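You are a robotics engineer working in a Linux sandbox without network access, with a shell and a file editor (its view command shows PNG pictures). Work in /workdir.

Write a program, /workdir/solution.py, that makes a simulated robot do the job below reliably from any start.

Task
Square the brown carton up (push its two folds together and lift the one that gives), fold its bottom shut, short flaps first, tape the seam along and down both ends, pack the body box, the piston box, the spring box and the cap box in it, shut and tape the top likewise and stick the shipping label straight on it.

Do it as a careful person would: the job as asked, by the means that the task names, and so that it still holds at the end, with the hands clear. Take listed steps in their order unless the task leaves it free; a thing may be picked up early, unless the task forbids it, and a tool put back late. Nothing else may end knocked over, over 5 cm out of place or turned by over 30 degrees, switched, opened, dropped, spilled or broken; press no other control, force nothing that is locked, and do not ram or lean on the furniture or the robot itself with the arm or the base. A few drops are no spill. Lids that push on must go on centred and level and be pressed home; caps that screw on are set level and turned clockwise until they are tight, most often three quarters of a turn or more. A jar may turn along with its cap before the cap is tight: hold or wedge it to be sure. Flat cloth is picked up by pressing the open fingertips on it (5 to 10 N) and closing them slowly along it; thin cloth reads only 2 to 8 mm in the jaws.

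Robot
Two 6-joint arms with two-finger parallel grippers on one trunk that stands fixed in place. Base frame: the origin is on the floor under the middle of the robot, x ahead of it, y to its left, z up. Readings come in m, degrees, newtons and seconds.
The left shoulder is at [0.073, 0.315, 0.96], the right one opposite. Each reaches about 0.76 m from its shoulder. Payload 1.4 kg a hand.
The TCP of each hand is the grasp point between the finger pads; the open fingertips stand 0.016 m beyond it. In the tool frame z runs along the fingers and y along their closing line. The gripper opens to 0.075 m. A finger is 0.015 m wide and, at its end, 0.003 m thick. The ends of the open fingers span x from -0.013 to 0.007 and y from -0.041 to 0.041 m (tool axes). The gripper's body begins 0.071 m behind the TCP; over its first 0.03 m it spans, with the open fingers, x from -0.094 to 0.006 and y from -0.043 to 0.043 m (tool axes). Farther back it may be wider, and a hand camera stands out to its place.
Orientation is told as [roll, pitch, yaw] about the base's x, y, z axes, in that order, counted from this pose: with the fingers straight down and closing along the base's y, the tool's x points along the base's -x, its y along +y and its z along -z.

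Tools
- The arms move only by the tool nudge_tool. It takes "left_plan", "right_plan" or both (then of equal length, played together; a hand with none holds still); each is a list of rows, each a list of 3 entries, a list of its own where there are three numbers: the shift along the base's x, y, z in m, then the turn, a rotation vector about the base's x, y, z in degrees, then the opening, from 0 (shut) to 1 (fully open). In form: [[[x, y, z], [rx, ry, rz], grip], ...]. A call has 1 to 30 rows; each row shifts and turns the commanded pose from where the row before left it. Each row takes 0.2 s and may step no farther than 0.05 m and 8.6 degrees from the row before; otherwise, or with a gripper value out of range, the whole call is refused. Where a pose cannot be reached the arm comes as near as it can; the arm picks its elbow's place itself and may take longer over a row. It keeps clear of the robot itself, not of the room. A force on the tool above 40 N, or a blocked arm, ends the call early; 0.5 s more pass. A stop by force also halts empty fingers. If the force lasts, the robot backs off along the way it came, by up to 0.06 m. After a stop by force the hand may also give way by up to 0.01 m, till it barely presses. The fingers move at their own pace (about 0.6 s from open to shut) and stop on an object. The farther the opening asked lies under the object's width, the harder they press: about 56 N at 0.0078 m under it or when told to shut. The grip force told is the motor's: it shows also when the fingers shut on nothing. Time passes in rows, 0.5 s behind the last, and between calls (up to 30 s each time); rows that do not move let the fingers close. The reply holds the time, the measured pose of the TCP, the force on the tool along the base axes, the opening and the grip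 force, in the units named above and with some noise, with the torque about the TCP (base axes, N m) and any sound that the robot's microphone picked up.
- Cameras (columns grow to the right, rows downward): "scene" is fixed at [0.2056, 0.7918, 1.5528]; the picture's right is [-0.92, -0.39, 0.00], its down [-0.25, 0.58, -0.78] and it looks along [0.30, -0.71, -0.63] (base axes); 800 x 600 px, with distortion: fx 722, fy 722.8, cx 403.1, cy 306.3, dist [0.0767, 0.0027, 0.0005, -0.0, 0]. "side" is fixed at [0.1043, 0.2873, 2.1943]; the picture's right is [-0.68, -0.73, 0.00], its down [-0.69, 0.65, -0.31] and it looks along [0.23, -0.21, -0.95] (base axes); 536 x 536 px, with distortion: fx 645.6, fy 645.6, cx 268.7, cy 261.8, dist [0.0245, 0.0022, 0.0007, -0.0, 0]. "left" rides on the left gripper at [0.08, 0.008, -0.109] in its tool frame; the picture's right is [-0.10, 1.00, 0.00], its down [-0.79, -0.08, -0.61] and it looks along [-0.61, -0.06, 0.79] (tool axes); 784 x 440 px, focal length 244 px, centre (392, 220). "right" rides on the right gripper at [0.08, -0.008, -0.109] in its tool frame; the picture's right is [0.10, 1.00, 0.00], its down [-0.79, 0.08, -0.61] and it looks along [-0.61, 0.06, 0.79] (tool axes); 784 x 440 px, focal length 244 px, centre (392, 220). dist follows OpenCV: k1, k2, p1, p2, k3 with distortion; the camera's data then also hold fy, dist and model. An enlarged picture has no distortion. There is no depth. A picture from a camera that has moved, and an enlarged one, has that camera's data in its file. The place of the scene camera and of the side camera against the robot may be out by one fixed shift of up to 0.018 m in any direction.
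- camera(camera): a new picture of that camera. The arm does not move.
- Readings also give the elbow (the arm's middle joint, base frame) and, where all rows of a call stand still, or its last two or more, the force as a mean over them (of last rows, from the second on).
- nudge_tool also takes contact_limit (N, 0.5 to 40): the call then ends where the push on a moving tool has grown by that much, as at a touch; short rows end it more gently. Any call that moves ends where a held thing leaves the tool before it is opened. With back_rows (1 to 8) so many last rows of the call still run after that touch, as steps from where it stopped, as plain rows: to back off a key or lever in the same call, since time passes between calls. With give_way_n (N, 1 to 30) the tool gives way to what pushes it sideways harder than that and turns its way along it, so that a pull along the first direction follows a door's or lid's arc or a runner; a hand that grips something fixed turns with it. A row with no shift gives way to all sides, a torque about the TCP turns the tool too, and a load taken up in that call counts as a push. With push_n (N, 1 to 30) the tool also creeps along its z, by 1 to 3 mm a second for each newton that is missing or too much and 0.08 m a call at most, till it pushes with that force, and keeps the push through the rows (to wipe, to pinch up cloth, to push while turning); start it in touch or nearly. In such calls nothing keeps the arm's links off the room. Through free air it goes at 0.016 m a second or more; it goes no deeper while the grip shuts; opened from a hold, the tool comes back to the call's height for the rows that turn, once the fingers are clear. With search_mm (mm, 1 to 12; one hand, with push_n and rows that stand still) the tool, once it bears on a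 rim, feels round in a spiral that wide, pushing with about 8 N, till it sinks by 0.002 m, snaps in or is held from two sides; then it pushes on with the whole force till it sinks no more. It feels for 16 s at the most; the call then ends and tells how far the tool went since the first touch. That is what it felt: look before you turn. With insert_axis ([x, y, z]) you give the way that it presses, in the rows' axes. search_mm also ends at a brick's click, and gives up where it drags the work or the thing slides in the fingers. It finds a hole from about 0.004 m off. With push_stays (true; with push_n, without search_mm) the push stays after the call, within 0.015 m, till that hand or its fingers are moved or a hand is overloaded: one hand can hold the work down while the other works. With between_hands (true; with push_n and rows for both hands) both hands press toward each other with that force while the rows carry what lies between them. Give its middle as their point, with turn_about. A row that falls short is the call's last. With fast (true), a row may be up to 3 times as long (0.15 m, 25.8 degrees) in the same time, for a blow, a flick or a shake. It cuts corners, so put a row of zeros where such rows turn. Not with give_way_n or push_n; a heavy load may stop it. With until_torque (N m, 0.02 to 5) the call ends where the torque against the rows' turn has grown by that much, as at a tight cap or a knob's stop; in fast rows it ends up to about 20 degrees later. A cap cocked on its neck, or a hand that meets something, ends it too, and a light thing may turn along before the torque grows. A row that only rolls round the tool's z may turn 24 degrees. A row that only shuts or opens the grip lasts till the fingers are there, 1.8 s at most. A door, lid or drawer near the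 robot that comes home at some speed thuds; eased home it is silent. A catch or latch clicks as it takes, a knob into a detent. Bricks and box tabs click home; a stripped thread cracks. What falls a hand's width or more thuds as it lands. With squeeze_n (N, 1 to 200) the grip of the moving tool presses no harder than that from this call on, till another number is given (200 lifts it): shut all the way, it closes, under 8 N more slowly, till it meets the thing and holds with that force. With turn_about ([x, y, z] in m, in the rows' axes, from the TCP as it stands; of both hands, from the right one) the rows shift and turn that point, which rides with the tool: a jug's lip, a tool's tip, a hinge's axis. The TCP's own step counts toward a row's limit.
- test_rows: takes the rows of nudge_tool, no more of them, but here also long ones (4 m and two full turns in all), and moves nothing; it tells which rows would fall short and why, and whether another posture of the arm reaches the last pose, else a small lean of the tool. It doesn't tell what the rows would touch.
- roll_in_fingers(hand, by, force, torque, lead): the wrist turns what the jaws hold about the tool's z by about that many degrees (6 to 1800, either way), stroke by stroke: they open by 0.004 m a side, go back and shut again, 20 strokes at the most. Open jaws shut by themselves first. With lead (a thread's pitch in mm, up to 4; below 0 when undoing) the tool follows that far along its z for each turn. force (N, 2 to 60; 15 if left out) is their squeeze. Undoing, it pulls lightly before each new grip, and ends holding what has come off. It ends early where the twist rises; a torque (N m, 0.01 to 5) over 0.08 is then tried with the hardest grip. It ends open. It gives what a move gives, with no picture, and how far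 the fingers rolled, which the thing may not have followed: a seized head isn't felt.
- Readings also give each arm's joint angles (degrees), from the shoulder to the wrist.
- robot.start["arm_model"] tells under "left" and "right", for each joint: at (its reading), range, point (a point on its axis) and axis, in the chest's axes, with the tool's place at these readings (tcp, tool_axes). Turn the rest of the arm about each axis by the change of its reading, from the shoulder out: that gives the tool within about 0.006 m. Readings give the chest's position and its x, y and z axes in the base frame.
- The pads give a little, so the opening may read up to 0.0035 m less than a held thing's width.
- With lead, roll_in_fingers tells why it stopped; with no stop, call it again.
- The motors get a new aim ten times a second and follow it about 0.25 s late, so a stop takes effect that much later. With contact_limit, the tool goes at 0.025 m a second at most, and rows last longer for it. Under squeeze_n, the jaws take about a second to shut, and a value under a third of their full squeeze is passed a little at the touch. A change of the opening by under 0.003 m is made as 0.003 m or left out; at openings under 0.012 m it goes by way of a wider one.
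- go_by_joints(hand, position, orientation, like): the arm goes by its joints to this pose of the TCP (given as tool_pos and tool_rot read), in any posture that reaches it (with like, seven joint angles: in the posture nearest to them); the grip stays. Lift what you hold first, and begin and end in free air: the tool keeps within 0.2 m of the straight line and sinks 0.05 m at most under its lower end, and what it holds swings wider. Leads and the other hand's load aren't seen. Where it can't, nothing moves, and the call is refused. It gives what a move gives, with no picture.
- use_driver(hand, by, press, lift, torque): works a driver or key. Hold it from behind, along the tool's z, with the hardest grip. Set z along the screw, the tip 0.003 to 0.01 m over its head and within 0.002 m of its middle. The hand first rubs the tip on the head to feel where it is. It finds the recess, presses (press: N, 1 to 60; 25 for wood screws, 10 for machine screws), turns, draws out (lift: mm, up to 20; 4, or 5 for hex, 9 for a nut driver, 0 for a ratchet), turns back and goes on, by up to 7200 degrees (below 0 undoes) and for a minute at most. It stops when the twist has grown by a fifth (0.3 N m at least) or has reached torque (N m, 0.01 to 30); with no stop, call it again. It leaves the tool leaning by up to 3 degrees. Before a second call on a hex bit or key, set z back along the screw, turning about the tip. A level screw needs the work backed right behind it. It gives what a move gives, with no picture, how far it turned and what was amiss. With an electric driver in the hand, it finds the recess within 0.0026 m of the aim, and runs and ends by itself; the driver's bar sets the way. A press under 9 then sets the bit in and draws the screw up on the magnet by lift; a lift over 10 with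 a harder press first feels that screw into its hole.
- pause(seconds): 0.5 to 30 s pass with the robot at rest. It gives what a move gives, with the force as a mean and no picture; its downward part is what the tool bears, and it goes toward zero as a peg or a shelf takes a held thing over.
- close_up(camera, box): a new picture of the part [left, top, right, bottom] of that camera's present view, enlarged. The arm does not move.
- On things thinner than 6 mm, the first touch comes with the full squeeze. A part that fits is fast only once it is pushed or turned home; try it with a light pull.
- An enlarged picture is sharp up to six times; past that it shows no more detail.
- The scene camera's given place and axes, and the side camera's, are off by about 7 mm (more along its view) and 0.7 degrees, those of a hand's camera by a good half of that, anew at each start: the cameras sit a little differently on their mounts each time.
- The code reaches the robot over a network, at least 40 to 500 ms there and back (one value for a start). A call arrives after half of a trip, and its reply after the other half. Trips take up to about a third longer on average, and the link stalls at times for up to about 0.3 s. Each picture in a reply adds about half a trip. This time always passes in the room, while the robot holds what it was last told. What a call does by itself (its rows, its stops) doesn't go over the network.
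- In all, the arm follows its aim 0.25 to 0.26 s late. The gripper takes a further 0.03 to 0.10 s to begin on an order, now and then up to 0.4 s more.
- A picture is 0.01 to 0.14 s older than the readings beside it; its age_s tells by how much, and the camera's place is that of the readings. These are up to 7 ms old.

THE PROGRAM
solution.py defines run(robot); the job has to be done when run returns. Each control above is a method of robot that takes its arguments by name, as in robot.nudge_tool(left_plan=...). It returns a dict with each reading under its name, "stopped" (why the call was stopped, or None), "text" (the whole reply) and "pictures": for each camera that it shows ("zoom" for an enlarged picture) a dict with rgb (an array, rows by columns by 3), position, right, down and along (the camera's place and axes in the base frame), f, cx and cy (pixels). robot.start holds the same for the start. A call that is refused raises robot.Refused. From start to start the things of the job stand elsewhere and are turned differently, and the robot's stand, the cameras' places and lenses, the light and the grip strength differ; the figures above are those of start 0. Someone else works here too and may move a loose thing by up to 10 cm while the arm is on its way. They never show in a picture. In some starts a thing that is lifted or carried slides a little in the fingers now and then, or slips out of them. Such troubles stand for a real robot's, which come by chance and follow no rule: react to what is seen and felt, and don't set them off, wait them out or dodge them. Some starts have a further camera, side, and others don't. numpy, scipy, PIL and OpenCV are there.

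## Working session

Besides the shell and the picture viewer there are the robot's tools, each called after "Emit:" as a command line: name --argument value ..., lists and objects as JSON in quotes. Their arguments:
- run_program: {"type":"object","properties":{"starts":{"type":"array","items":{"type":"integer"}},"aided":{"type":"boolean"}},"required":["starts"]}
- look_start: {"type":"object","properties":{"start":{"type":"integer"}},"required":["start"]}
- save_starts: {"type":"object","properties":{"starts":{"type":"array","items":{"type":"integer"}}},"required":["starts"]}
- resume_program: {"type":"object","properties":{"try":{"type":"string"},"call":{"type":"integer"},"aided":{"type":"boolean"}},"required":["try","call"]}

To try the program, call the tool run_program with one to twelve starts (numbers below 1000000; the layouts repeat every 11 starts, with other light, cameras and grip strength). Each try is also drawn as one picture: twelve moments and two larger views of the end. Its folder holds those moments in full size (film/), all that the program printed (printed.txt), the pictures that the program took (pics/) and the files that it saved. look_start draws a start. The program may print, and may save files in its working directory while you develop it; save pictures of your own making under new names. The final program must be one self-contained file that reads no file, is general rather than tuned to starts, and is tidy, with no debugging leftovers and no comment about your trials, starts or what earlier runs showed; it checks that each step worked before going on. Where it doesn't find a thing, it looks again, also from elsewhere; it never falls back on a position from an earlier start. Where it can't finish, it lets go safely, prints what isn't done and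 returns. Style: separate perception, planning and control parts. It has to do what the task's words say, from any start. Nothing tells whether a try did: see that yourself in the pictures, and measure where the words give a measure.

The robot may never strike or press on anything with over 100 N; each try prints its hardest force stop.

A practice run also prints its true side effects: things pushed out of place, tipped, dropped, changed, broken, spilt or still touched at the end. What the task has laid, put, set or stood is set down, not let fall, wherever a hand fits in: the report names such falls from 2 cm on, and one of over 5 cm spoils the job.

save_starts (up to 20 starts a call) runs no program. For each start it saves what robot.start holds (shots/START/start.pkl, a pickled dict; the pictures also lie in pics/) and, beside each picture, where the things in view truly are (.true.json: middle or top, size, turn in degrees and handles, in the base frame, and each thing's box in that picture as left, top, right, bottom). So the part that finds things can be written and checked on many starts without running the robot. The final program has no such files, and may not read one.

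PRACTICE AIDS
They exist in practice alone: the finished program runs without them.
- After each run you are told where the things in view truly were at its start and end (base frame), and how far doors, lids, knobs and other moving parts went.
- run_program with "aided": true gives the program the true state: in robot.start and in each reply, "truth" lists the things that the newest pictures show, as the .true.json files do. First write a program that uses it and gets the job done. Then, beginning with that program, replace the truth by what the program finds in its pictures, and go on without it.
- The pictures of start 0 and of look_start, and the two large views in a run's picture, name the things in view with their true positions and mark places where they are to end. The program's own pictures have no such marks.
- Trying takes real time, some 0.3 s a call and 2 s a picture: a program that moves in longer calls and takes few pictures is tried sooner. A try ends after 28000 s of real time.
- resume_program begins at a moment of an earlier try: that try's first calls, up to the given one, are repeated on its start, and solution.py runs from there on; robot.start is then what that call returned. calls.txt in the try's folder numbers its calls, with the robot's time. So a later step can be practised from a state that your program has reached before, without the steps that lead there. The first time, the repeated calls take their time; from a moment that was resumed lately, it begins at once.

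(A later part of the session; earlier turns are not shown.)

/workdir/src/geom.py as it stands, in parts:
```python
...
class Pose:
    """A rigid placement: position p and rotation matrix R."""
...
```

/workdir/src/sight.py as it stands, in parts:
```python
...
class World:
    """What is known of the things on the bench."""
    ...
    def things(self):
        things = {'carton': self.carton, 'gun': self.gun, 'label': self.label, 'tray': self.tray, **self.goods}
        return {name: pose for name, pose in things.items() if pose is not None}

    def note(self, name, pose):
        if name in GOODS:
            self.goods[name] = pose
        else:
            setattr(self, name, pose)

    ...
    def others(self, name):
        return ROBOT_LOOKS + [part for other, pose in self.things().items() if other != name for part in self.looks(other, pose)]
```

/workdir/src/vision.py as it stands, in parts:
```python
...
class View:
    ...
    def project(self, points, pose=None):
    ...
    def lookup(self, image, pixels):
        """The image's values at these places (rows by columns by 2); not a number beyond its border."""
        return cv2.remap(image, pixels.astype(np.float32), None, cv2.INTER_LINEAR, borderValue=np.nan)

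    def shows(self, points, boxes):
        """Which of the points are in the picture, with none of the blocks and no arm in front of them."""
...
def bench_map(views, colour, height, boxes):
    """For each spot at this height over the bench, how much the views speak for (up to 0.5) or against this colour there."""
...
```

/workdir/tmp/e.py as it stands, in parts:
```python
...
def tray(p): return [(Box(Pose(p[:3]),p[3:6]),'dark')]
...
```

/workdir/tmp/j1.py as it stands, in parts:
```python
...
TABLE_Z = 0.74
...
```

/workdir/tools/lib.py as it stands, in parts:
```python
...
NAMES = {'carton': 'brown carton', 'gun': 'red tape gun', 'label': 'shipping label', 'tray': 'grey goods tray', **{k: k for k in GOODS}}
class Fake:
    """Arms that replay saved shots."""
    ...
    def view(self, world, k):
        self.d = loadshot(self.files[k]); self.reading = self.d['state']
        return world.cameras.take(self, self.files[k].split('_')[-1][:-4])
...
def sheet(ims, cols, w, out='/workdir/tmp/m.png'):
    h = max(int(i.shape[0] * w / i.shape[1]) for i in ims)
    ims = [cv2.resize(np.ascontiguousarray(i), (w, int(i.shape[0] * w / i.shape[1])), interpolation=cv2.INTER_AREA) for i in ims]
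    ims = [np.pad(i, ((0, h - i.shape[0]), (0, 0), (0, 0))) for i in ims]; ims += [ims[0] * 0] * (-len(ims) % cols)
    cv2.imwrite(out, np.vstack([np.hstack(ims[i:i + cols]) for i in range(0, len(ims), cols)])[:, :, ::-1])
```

```bash
cd /workdir && cat > tmp/h.py <<'E'
exec(open('/workdir/tools/lib.py').read())
ims=[]
for n in (0,2,4,7,9,10):
    A = Fake(f'runs/067_start{n}', n); W = World(A); P,things,_,_=pickle.load(open(f'tmp/cal{n}.pkl','rb'))
    views=[A.view(W,k) for k in range(32)]
    for v,p in zip(views,P): v.pose=Pose(*p)
    for k in NAMES: W.note(k,Pose(*things[k]))
    B=[b for b,_ in W.others('carton')]
    m=bench_map(views,'white',TABLE_Z,B); c=bench_map(views,'brown',TABLE_Z,B)
    ims.append(np.uint8(255*np.dstack([m+.5,m+.5+0.5*(c+.5),m+.5]).clip(0,1))[::-1,::-1])
    out=[]
    for y in (-0.3,0,0.3):
        prof=m[:,abs(BENCH_Y-y)<0.1].mean(1); rise=np.convolve(prof,[1,1,1,0,-1,-1,-1],'same'); out.append((BENCH_X[5:70][rise[5:70].argmax()],rise[5:70].max()/3))
    C=W.carton; s=[]
    for x in (0.045,0.105):
        pts=C*np.array([(x+dx,sy*y,0.011) for dx in (-0.012,0,0.012) for sy in (1,-1) for y in np.linspace(.06,.115,6)]); d=[]
        for v in views:
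            l=v.lookup(v.tint[...,2].copy(),v.project(pts)[None])[0].reshape(3,-1); ok=v.shows(pts,B).reshape(3,-1).all(0); d+=list(((l[0]+l[2])/2-l[1])[ok])
        s.append(np.mean(d))
    print(n,np.round(out,3).tolist(),'tray-',W.tray.p[0]-0.163,'slit',np.round(s,2))
sheet(ims,3,600)
E
python3 tmp/h.py
```

```text
0 [[0.38, 0.696], [0.16, 0.225], [0.38, 0.585]] tray- 0.3845880831685269 slit [0.59 0.  ]
2 [[0.235, 0.3], [0.23, 0.428], [0.16, 0.323]] tray- 0.22627283269514684 slit [0.7 0. ]
4 [[0.14, 0.462], [0.28, 0.49], [0.135, 0.669]] tray- 0.2896575863392987 slit [0.62 0.  ]
7 [[0.28, 0.572], [0.275, 0.414], [0.28, 0.462]] tray- 0.28417255480951953 slit [ 0.8 -0. ]
9 [[0.33, 0.495], [0.325, 0.435], [0.33, 0.626]] tray- 0.3349884712517307 slit [0.58 0.  ]
10 [[0.33, 0.552], [0.33, 0.536], [0.33, 0.548]] tray- 0.33705756600019465 slit [0.6 0. ]
```

View /workdir/tmp/m.png

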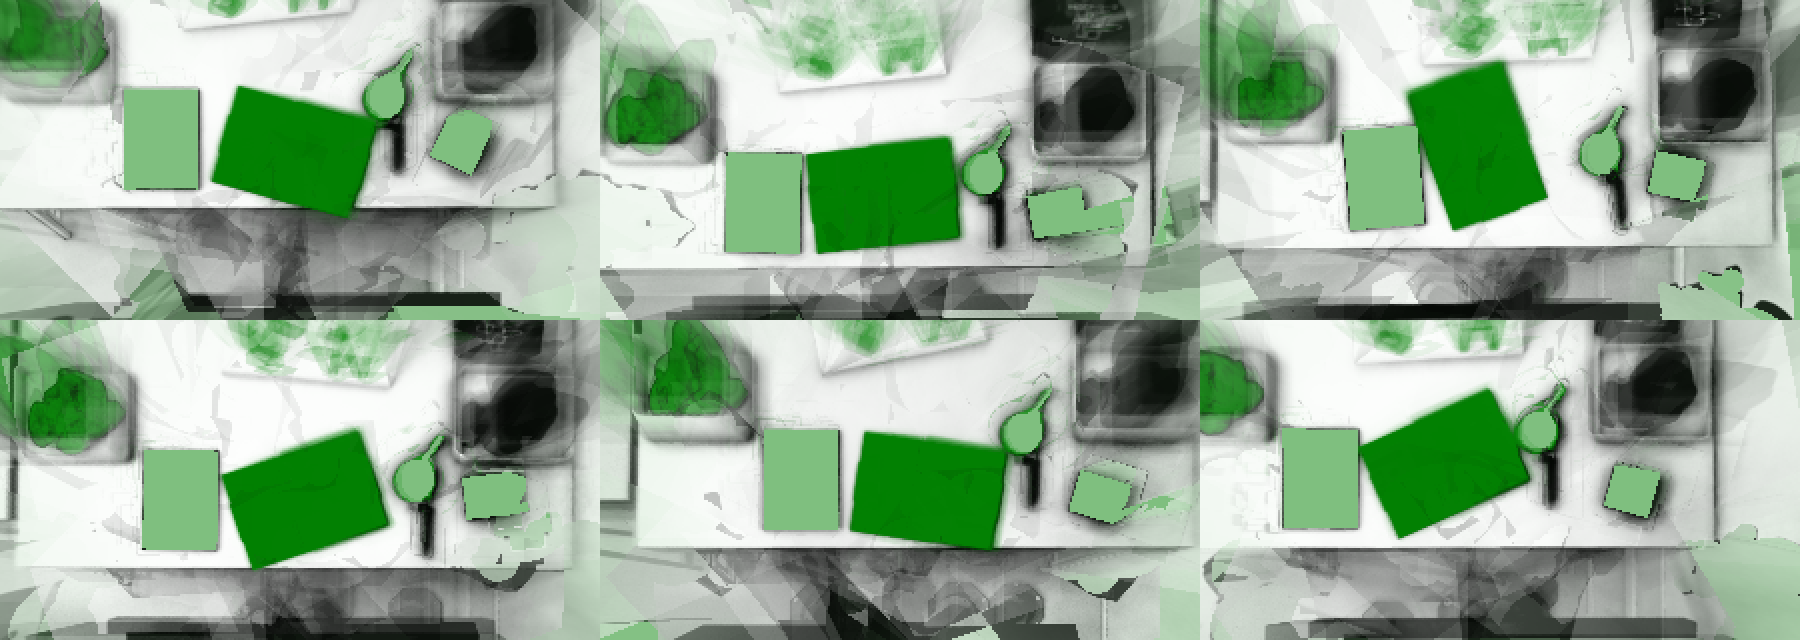

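```bash
cd /workdir && wc -l src/*.py && cat src/vision.py src/sight.py
```

```text
   216 src/control.py
    89 src/dev.py
   216 src/geom.py
    10 src/keys.py
    63 src/model.py
   776 src/plan.py
    97 src/sight.py
   188 src/space.py
   560 src/steps.py
   256 src/vision.py
    70 src/world_dev.py
  2541 total


# ---------------------------------------------------------------------------
# Perception: pictures and outlines
# ---------------------------------------------------------------------------

# Colours by their tint (log red/green, log green/blue, against white): hue in degrees, its tolerance, least strength.
COLOURS = {'brown': (55, 17, 0.19), 'tape': (56, 12, 0.54), 'red': (3, 20, 0.42), 'green': (146, 28, 0.27),
           'yellow': (79, 11, 0.5), 'blue': (-132, 28, 0.3)}


def ramp(values, width):
    return np.clip(values / width + 0.5, 0, 1)


def nearest_axes(matrix):
    u, _, v = np.linalg.svd(matrix)
    return u @ v


def picture_pose(picture):
    return Pose(picture['position'], nearest_axes(np.array([picture[k] for k in ('right', 'down', 'along')], float).T))


class View:
    """A picture, with the place and axes (right, down, along) of its camera and the spheres of the arms that hide parts of it."""

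    def __init__(self, camera, picture, spheres, white=None):
        self.camera, self.spheres = camera, spheres
        self.pose = self.given = picture_pose(picture)
        self.focus = vec(picture['f'], picture.get('fy', picture['f']))
        self.centre = vec(picture['cx'], picture['cy'])
        self.bend = (list(picture.get('dist', ())) + [0.0] * 2)[:2]
        self.size = vec(*picture['rgb'].shape[1::-1])
        self.rgb = picture['rgb']  #DEV
        logs = np.log(cv2.GaussianBlur(np.array(picture['rgb'], np.float32), (0, 0), 0.6) + 6)
        tint = np.dstack([logs[..., 0] - logs[..., 1], logs[..., 1] - logs[..., 2], logs.mean(axis=2)])
        self.white = self._white(tint[::4, ::4].reshape(-1, 3)) if white is None else white
        self.tint = tint - self.white.astype(np.float32)
        self._shares = {}

    @staticmethod
    def _white(tints):
        """The tint of the plain, light surfaces that fill much of any picture."""
        light = tints[tints[:, 2] > np.percentile(tints[:, 2], 40)]
        white = np.zeros(3)
        for limit in (0.3, 0.2, 0.12):
            near = light[np.hypot(*(light[:, :2] - white[:2]).T) < limit]
            white = np.median(near, axis=0) if len(near) > 20 else white
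        return white

    def share(self, colour):
        """How much each pixel is of this colour, from 0 to 1."""
        if colour not in self._shares:
            a, b, light = np.moveaxis(self.tint, 2, 0)
            strength = np.hypot(a, b)
            if colour == 'dark':
                share = ramp(-0.55 - light, 0.7) * ramp(0.27 - strength, 0.1)
            elif colour == 'white':
                share = ramp(light + 0.5, 1.0) * ramp(0.19 - strength, 0.15)
            else:
                hue, spread, weakest = COLOURS[colour]
                off = np.abs(wrap(np.degrees(np.arctan2(b, a)) - hue))
                share = ramp(spread - off, 8) * ramp(strength - weakest, 0.7 * weakest)
            self._shares[colour] = share.astype(np.float32)
        return self._shares[colour]

    def depth(self, points):
        return (points - self.pose.p) @ self.pose.R[:, 2]

    def project(self, points, pose=None):
        pose = pose or self.pose
        local = (np.atleast_2d(points) - pose.p) @ pose.R
        flat = local[:, :2] / np.maximum(local[:, 2:], 0.01)
        if self.bend[0]:
            square = np.minimum((flat ** 2).sum(axis=1, keepdims=True), 2)
            flat = flat * (1 + self.bend[0] * square + self.bend[1] * square ** 2)
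        return self.centre + self.focus * flat

    def rays(self, pixels):
        bent = flat = (np.atleast_2d(pixels) - self.centre) / self.focus
        for _ in range(4 if self.bend[0] else 0):
            square = np.minimum((flat ** 2).sum(axis=1, keepdims=True), 2)
            flat = bent / (1 + self.bend[0] * square + self.bend[1] * square ** 2)
        rays = np.column_stack([flat, np.ones(len(flat))]) @ self.pose.R.T
        return rays / np.linalg.norm(rays, axis=1, keepdims=True)

    def lookup(self, image, pixels):
        """The image's values at these places (rows by columns by 2); not a number beyond its border."""
        return cv2.remap(image, pixels.astype(np.float32), None, cv2.INTER_LINEAR, borderValue=np.nan)

    def shows(self, points, boxes):
        """Which of the points are in the picture, with none of the blocks and no arm in front of them."""
        pixels, eye = self.project(points), self.pose.p
        shown = (self.depth(points) > 0.03) & np.all((pixels > 2) & (pixels < self.size - 3), axis=1)
        distance = np.linalg.norm(points[shown] - eye, axis=1)
        rays = (points[shown] - eye) / distance[:, None]
        middles, radii = self.spheres[:, :3] - eye, self.spheres[:, 3] + 0.004
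        square = (middles ** 2).sum(axis=1)
        along = rays @ middles.T
        nearest = np.clip(along, 0, distance[:, None])
        hidden = (square - nearest * (2 * along - nearest) < radii ** 2) & (square > (radii + 0.016) ** 2)
        shown[shown] = ~hidden.any(axis=1) & (hits(boxes, eye, rays).min(axis=0) > distance - 0.003)
        return shown


def hits(boxes, eye, rays):
    """How far each ray goes till it meets each block (blocks by rays); infinite where it misses."""
    axes = np.array([box.frame.R for box in boxes])
    halves = np.array([box.half for box in boxes])[:, None]
    start = (eye - np.array([box.frame.p for box in boxes]))[:, None] @ axes
    slope = rays @ axes + 1e-12
    a, b = (-halves - start) / slope, (halves - start) / slope
    near, far = np.minimum(a, b).max(axis=2), np.maximum(a, b).min(axis=2)
    return np.where((near <= far) & (far > 0), near, np.inf)


def rims(box, eye, spacing):
    """Points along the edges that outline a block from the eye, with their directions, in the block's axes."""
    local = (eye - box.frame.p) @ box.frame.R
    points, directions = [np.zeros((0, 3))], [np.zeros((0, 3))]
    for k in range(3):
        i, j = (k + 1) % 3, (k + 2) % 3
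        n = int(2 * box.half[k] / spacing)
        for si, sj in itertools.product((-1, 1), repeat=2):
            if n and (si * local[i] > box.half[i]) != (sj * local[j] > box.half[j]):
                row = np.zeros((n, 3))
                row[:, i], row[:, j], row[:, k] = si * box.half[i], sj * box.half[j], ((np.arange(n) + 0.5) * 2 / n - 1) * box.half[k]
                points.append(row)
                directions.append(np.tile(np.eye(3)[k], (n, 1)))
    return np.vstack(points), np.vstack(directions)


def frames_of(parts):
    return np.array([box.frame.R for box, _ in parts]), np.array([box.frame.p for box, _ in parts])


class Matches:
    """Points on the outlines of parts (blocks with their colours), each with the place where a view shows that outline.

    The other parts only hide them, or lie behind them in the same colour."""

    STEPS, DEPTH = 5, 3

    def __init__(self, view, parts, others, reach, spacing=0.008):
        boxes, eye = [box for box, _ in parts + others], view.pose.p
        colours = np.array([colour or '' for _, colour in parts + others])
        found = [(i, *rims(box, eye, spacing)) for i, (box, colour) in enumerate(parts) if colour]
        self.view, self.index = view, np.concatenate([np.full(len(local), i) for i, local, _ in found])
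        self.local = np.vstack([local for _, local, _ in found])
        axes, middles = frames_of(parts)
        points = self.points(axes, middles)
        ahead = points + 1e-3 * np.einsum('nij,nj->ni', axes[self.index], np.vstack([along for _, _, along in found]))
        pixels = view.project(points)
        normals = (view.project(ahead) - pixels) @ [[0, 1], [-1, 0]]
        normals /= np.linalg.norm(normals, axis=1, keepdims=True) + 1e-12
        normals *= np.where(((pixels - view.project(middles)[self.index]) * normals).sum(axis=1) < 0, -1, 1)[:, None]
        grain = np.maximum(view.depth(points), 0.03) / view.focus[0]
        keep = view.shows(points, boxes)
        for beyond in (1.5, 4.0):
            behind = hits(boxes, eye, view.rays((pixels + beyond * normals)[keep]))
            keep[keep] = np.isinf(behind.min(axis=0)) | (colours[behind.argmin(axis=0)] != colours[self.index[keep]])
        self.expected = self.index[keep]
        shift, quality = np.zeros(len(points)), np.zeros(len(points))
        for colour in set(colours[self.expected]):
            chosen = keep & (colours[self.index] == colour)
            shift[chosen], quality[chosen] = self._search(colour, pixels[chosen], normals[chosen], reach / grain[chosen])
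        keep &= quality > 0.35
        noise = 0.6 + (0.001 if view.camera in SIDE else 0.0004) / grain
        self.index, self.local, self.slopes = self.index[keep], self.local[keep], (normals / noise[:, None])[keep]
        self.targets = (pixels + shift[:, None] * normals)[keep]

    def points(self, axes, middles):
        return np.einsum('nij,nj->ni', axes[self.index], self.local) + middles[self.index]

    def _search(self, colour, pixels, normals, reach):
        """Where along each normal the colour ends, and how clearly."""
        pace = np.maximum(reach / self.STEPS, 0.8)
        steps = np.arange(-self.STEPS - self.DEPTH, self.STEPS + self.DEPTH + 1)
        profile = self.view.lookup(self.view.share(colour), pixels[:, None] + steps[:, None] * (pace[:, None] * normals)[:, None])
        kernel = np.r_[np.ones(self.DEPTH), 0, -np.ones(self.DEPTH)] / self.DEPTH
        drop = np.nan_to_num(np.lib.stride_tricks.sliding_window_view(profile, len(kernel), axis=1) @ kernel)
        top = (drop * (1 - 0.4 * np.abs(steps[self.DEPTH:-self.DEPTH]) / self.STEPS)).argmax(axis=1)
        between = (steps[1:] + steps[:-1]) / 2
        falls = np.maximum(np.nan_to_num(-np.diff(profile, axis=1)), 0) ** 2 * (np.abs(between - (top - self.STEPS)[:, None]) < 2)
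        return pace * (falls @ between) / (falls.sum(axis=1) + 1e-9), drop[np.arange(len(top)), top]

    def misses(self, frames, pose=None):
        """How far the outlines lie from the places found, with the parts in these frames, in units of the usual error."""
        return ((self.view.project(self.points(*frames), pose) - self.targets) * self.slopes).sum(axis=1)


def solve(misses, start, spread, scale, rounds=3):
    """Robust least squares: values that make the misses small, drawn weakly toward zero, and how unsure each of them stays."""
    values = np.array(start, float)
    for _ in range(rounds):
        now = misses(values)
        slope = np.array([(misses(values + 1e-3 * step) - now) / 1e-3 for step in np.diag(spread)])
        weighted = slope / (scale ** 2 + now ** 2) / 6
        doubt = np.linalg.inv(weighted @ slope.T + np.eye(len(values)))
        values = values - spread * (doubt @ (weighted @ now + values / spread))
    return values, spread * np.sqrt(np.diag(doubt))


def fit(views, shape, spread, others, reaches):
    """The values for which the parts `shape(values)` fit the views, how unsure they are, and the share of the outline that is seen there."""
    values = np.zeros(len(spread))
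    for reach in reaches:
        parts = shape(values)
        matches = [Matches(view, parts, others, reach) for view in views]

        def misses(trial):
            frames = frames_of(shape(trial))
            return np.concatenate([match.misses(frames) for match in matches])

        values, doubt = solve(misses, values, np.array(spread, float), max(1.0, reach / 0.005))
    return values, doubt, (np.abs(misses(values)) < 2).sum() / (sum(len(match.expected) for match in matches) + 5)


CELL = 0.005
BENCH_X, BENCH_Y = np.arange(0.1, 0.9, CELL), np.arange(-0.75, 0.75, CELL)


def bench_map(views, colour, height, boxes):
    """For each spot at this height over the bench, how much the views speak for (up to 0.5) or against this colour there."""
    points = np.stack(np.meshgrid(BENCH_X, BENCH_Y, [height], indexing='ij'), axis=-1).reshape(-1, 3)
    shape = len(BENCH_X), len(BENCH_Y)
    total, count = np.zeros(shape), np.full(shape, 0.15)
    for view in views:
        sight = view.pose.p - points
        weight = (view.shows(points, boxes) * (sight[:, 2] / np.linalg.norm(sight, axis=1)) ** 2).reshape(shape)
        total += weight * np.nan_to_num(view.lookup(view.share(colour), view.project(points).reshape(*shape, 2)) - 0.5)
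        count += weight
    return total / count


def search(views, parts, boxes, near, radius):
    """Where on the bench the parts, given about the base's z axis, are seen best: a shift with a turn, and a mark up to 1."""
    size = math.ceil(max(np.hypot(*box.corners()[:, :2].T).max() for box, _ in parts) / CELL) + 5
    colours = sorted({colour for _, colour in parts if colour})
    maps = [bench_map(views, colour, np.mean([box.corners()[:, 2].max() for box, own in parts if own == colour]), boxes) for colour in colours]
    allowed = np.hypot(BENCH_X[:, None] - near[0], BENCH_Y - near[1]) < radius
    options = []
    for yaw in range(0, 360, 10):
        paint, score = np.zeros((2 * size + 1,) * 2, np.uint8), 0.0
        for box, colour in parts:
            if colour:
                corners = np.round(16 * (size + (box.corners() @ rot(Z, yaw).T)[:, 1::-1] / CELL)).astype(np.int32)
                cv2.fillConvexPoly(paint, cv2.convexHull(corners), colours.index(colour) + 1, shift=4)
        for k, evidence in enumerate(maps):
            inside = paint == k + 1
            ring = cv2.dilate(inside.astype(np.uint8), np.ones((9, 9))) - inside
            score = score + cv2.filter2D(evidence, -1, inside / inside.sum() - ring / ring.sum(), borderType=cv2.BORDER_CONSTANT)
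        i, j = np.unravel_index(np.where(allowed, score, -1).argmax(), score.shape)
        options.append((Pose((BENCH_X[i], BENCH_Y[j], 0), rot(Z, yaw)), score[i, j] / len(maps)))
    return max(options, key=lambda option: option[1])


# ---------------------------------------------------------------------------
# Perception: the cameras and where things are
# ---------------------------------------------------------------------------

FIXED_ERROR, MOUNT_ERROR = [0.01, 0.01, 0.015] + [0.6] * 3, [0.003, 0.003, 0.005] + [0.3] * 3
ARM_ERROR = [0.5, 0.4, 0.4, 2.0, 1.6, 2.4, 0.008, 0.003, 0.002]
ROUGH, FINE = (0.04, 0.025, 0.015), (0.015, 0.008, 0.004, 0.004)


def slid(pose, x, y, yaw):
    return nudged(pose, vec(x, y, 0, 0, 0, yaw))


class Cameras:
    """Takes views, and works out how far the cameras and the arms' joints are from what is told of them."""

    def __init__(self, arms):
        pictures = arms.robot.start['pictures']
        self.fixed = [name for name in ('side', 'scene') if name in pictures]
        self.mount = {hand: arms.pose(hand).inv() * picture_pose(pictures[hand]) for hand in SIDE}
        self.error = {name: np.zeros(6) for name in self.fixed + list(SIDE)}
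        self.white = {}

    def take(self, arms, name):
        view = View(name, arms.picture(name), np.vstack([arms.spheres(hand) for hand in SIDE]), self.white.get(name))
        self.white[name] = view.white
        view.pose = self.place(view, self.error, arms.offset)
        return view

    def place(self, view, error, offset):
        name, pose = view.camera, view.given
        if name in SIDE:
            pose = forward(name, true_joints(name, pose * self.mount[name].inv(), offset[name])) * self.mount[name]
        return pose * Pose(error[name][:3], from_rotvec(error[name][3:]))

    def align(self, arms, world, views, reaches):
        """Make all views agree with each other, by the errors of the cameras and joints and the places of the things."""
        things, names = world.things(), list(self.error)
        spread = np.concatenate([MOUNT_ERROR if name in SIDE else FIXED_ERROR for name in names] + 2 * [ARM_ERROR] + len(things) * [(0.03, 0.03, 15)])
        values = np.concatenate([*self.error.values(), *arms.offset.values(), np.zeros(3 * len(things))])

        def state(trial):
            errors, offsets, moves = np.split(trial, [6 * len(names), -3 * len(things)])
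            poses = {name: slid(things[name], *move) for name, move in zip(things, moves.reshape(-1, 3))}
            return dict(zip(names, errors.reshape(-1, 6))), dict(zip(SIDE, offsets.reshape(2, -1))), poses

        def parts(poses):
            return [part for name, pose in poses.items() for part in world.looks(name, pose)]

        def misses(trial):
            error, offset, poses = state(trial)
            frames = frames_of(parts(poses))
            return np.concatenate([match.misses(frames, self.place(match.view, error, offset)) for match in matches])

        for reach in reaches:
            shown = parts(state(values)[2])
            matches = [Matches(view, shown, ROBOT_LOOKS, reach) for view in views]
            values, _ = solve(misses, values, spread, max(1.0, reach / 0.005), 2)
            self.error, arms.offset, poses = state(values)
            for view in views:
                view.pose = self.place(view, self.error, arms.offset)
        self.matches, self.frames = matches, frames_of(parts(poses))  #DEV
        for name, pose in poses.items():
            world.note(name, pose)
        return (np.abs(misses(values)) < 2).sum() / (sum(len(match.expected) for match in matches) + 5)


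ROBOT_LOOKS = [(Box(Pose((0.02, 0, 0.897)), (0.11, 0.44, 0.028)), 'dark'), (Box(Pose((-0.02, 0, 1.4)), (0.04, 0.04, 0.5)), 'dark')]


class World:
    """What is known of the things on the bench."""

    def __init__(self, arms):
        self.cameras = Cameras(arms)
        self.carton = self.gun = self.gun_home = self.label = self.tray = self.edge = None
        self.goods, self.opening, self.flaps = {}, 2.0, {}

    def things(self):
        things = {'carton': self.carton, 'gun': self.gun, 'label': self.label, 'tray': self.tray, **self.goods}
        return {name: pose for name, pose in things.items() if pose is not None}

    def note(self, name, pose):
        if name in GOODS:
            self.goods[name] = pose
        else:
            setattr(self, name, pose)

    def looks(self, name, pose):
        if name == 'carton':
            return [(box, 'brown') for box in carton_boxes(pose, self.opening, self.flaps).values()]
        return [(box.moved(pose), colour) for box, colour in LOOKS[name]]

    def others(self, name):
        return ROBOT_LOOKS + [part for other, pose in self.things().items() if other != name for part in self.looks(other, pose)]
```

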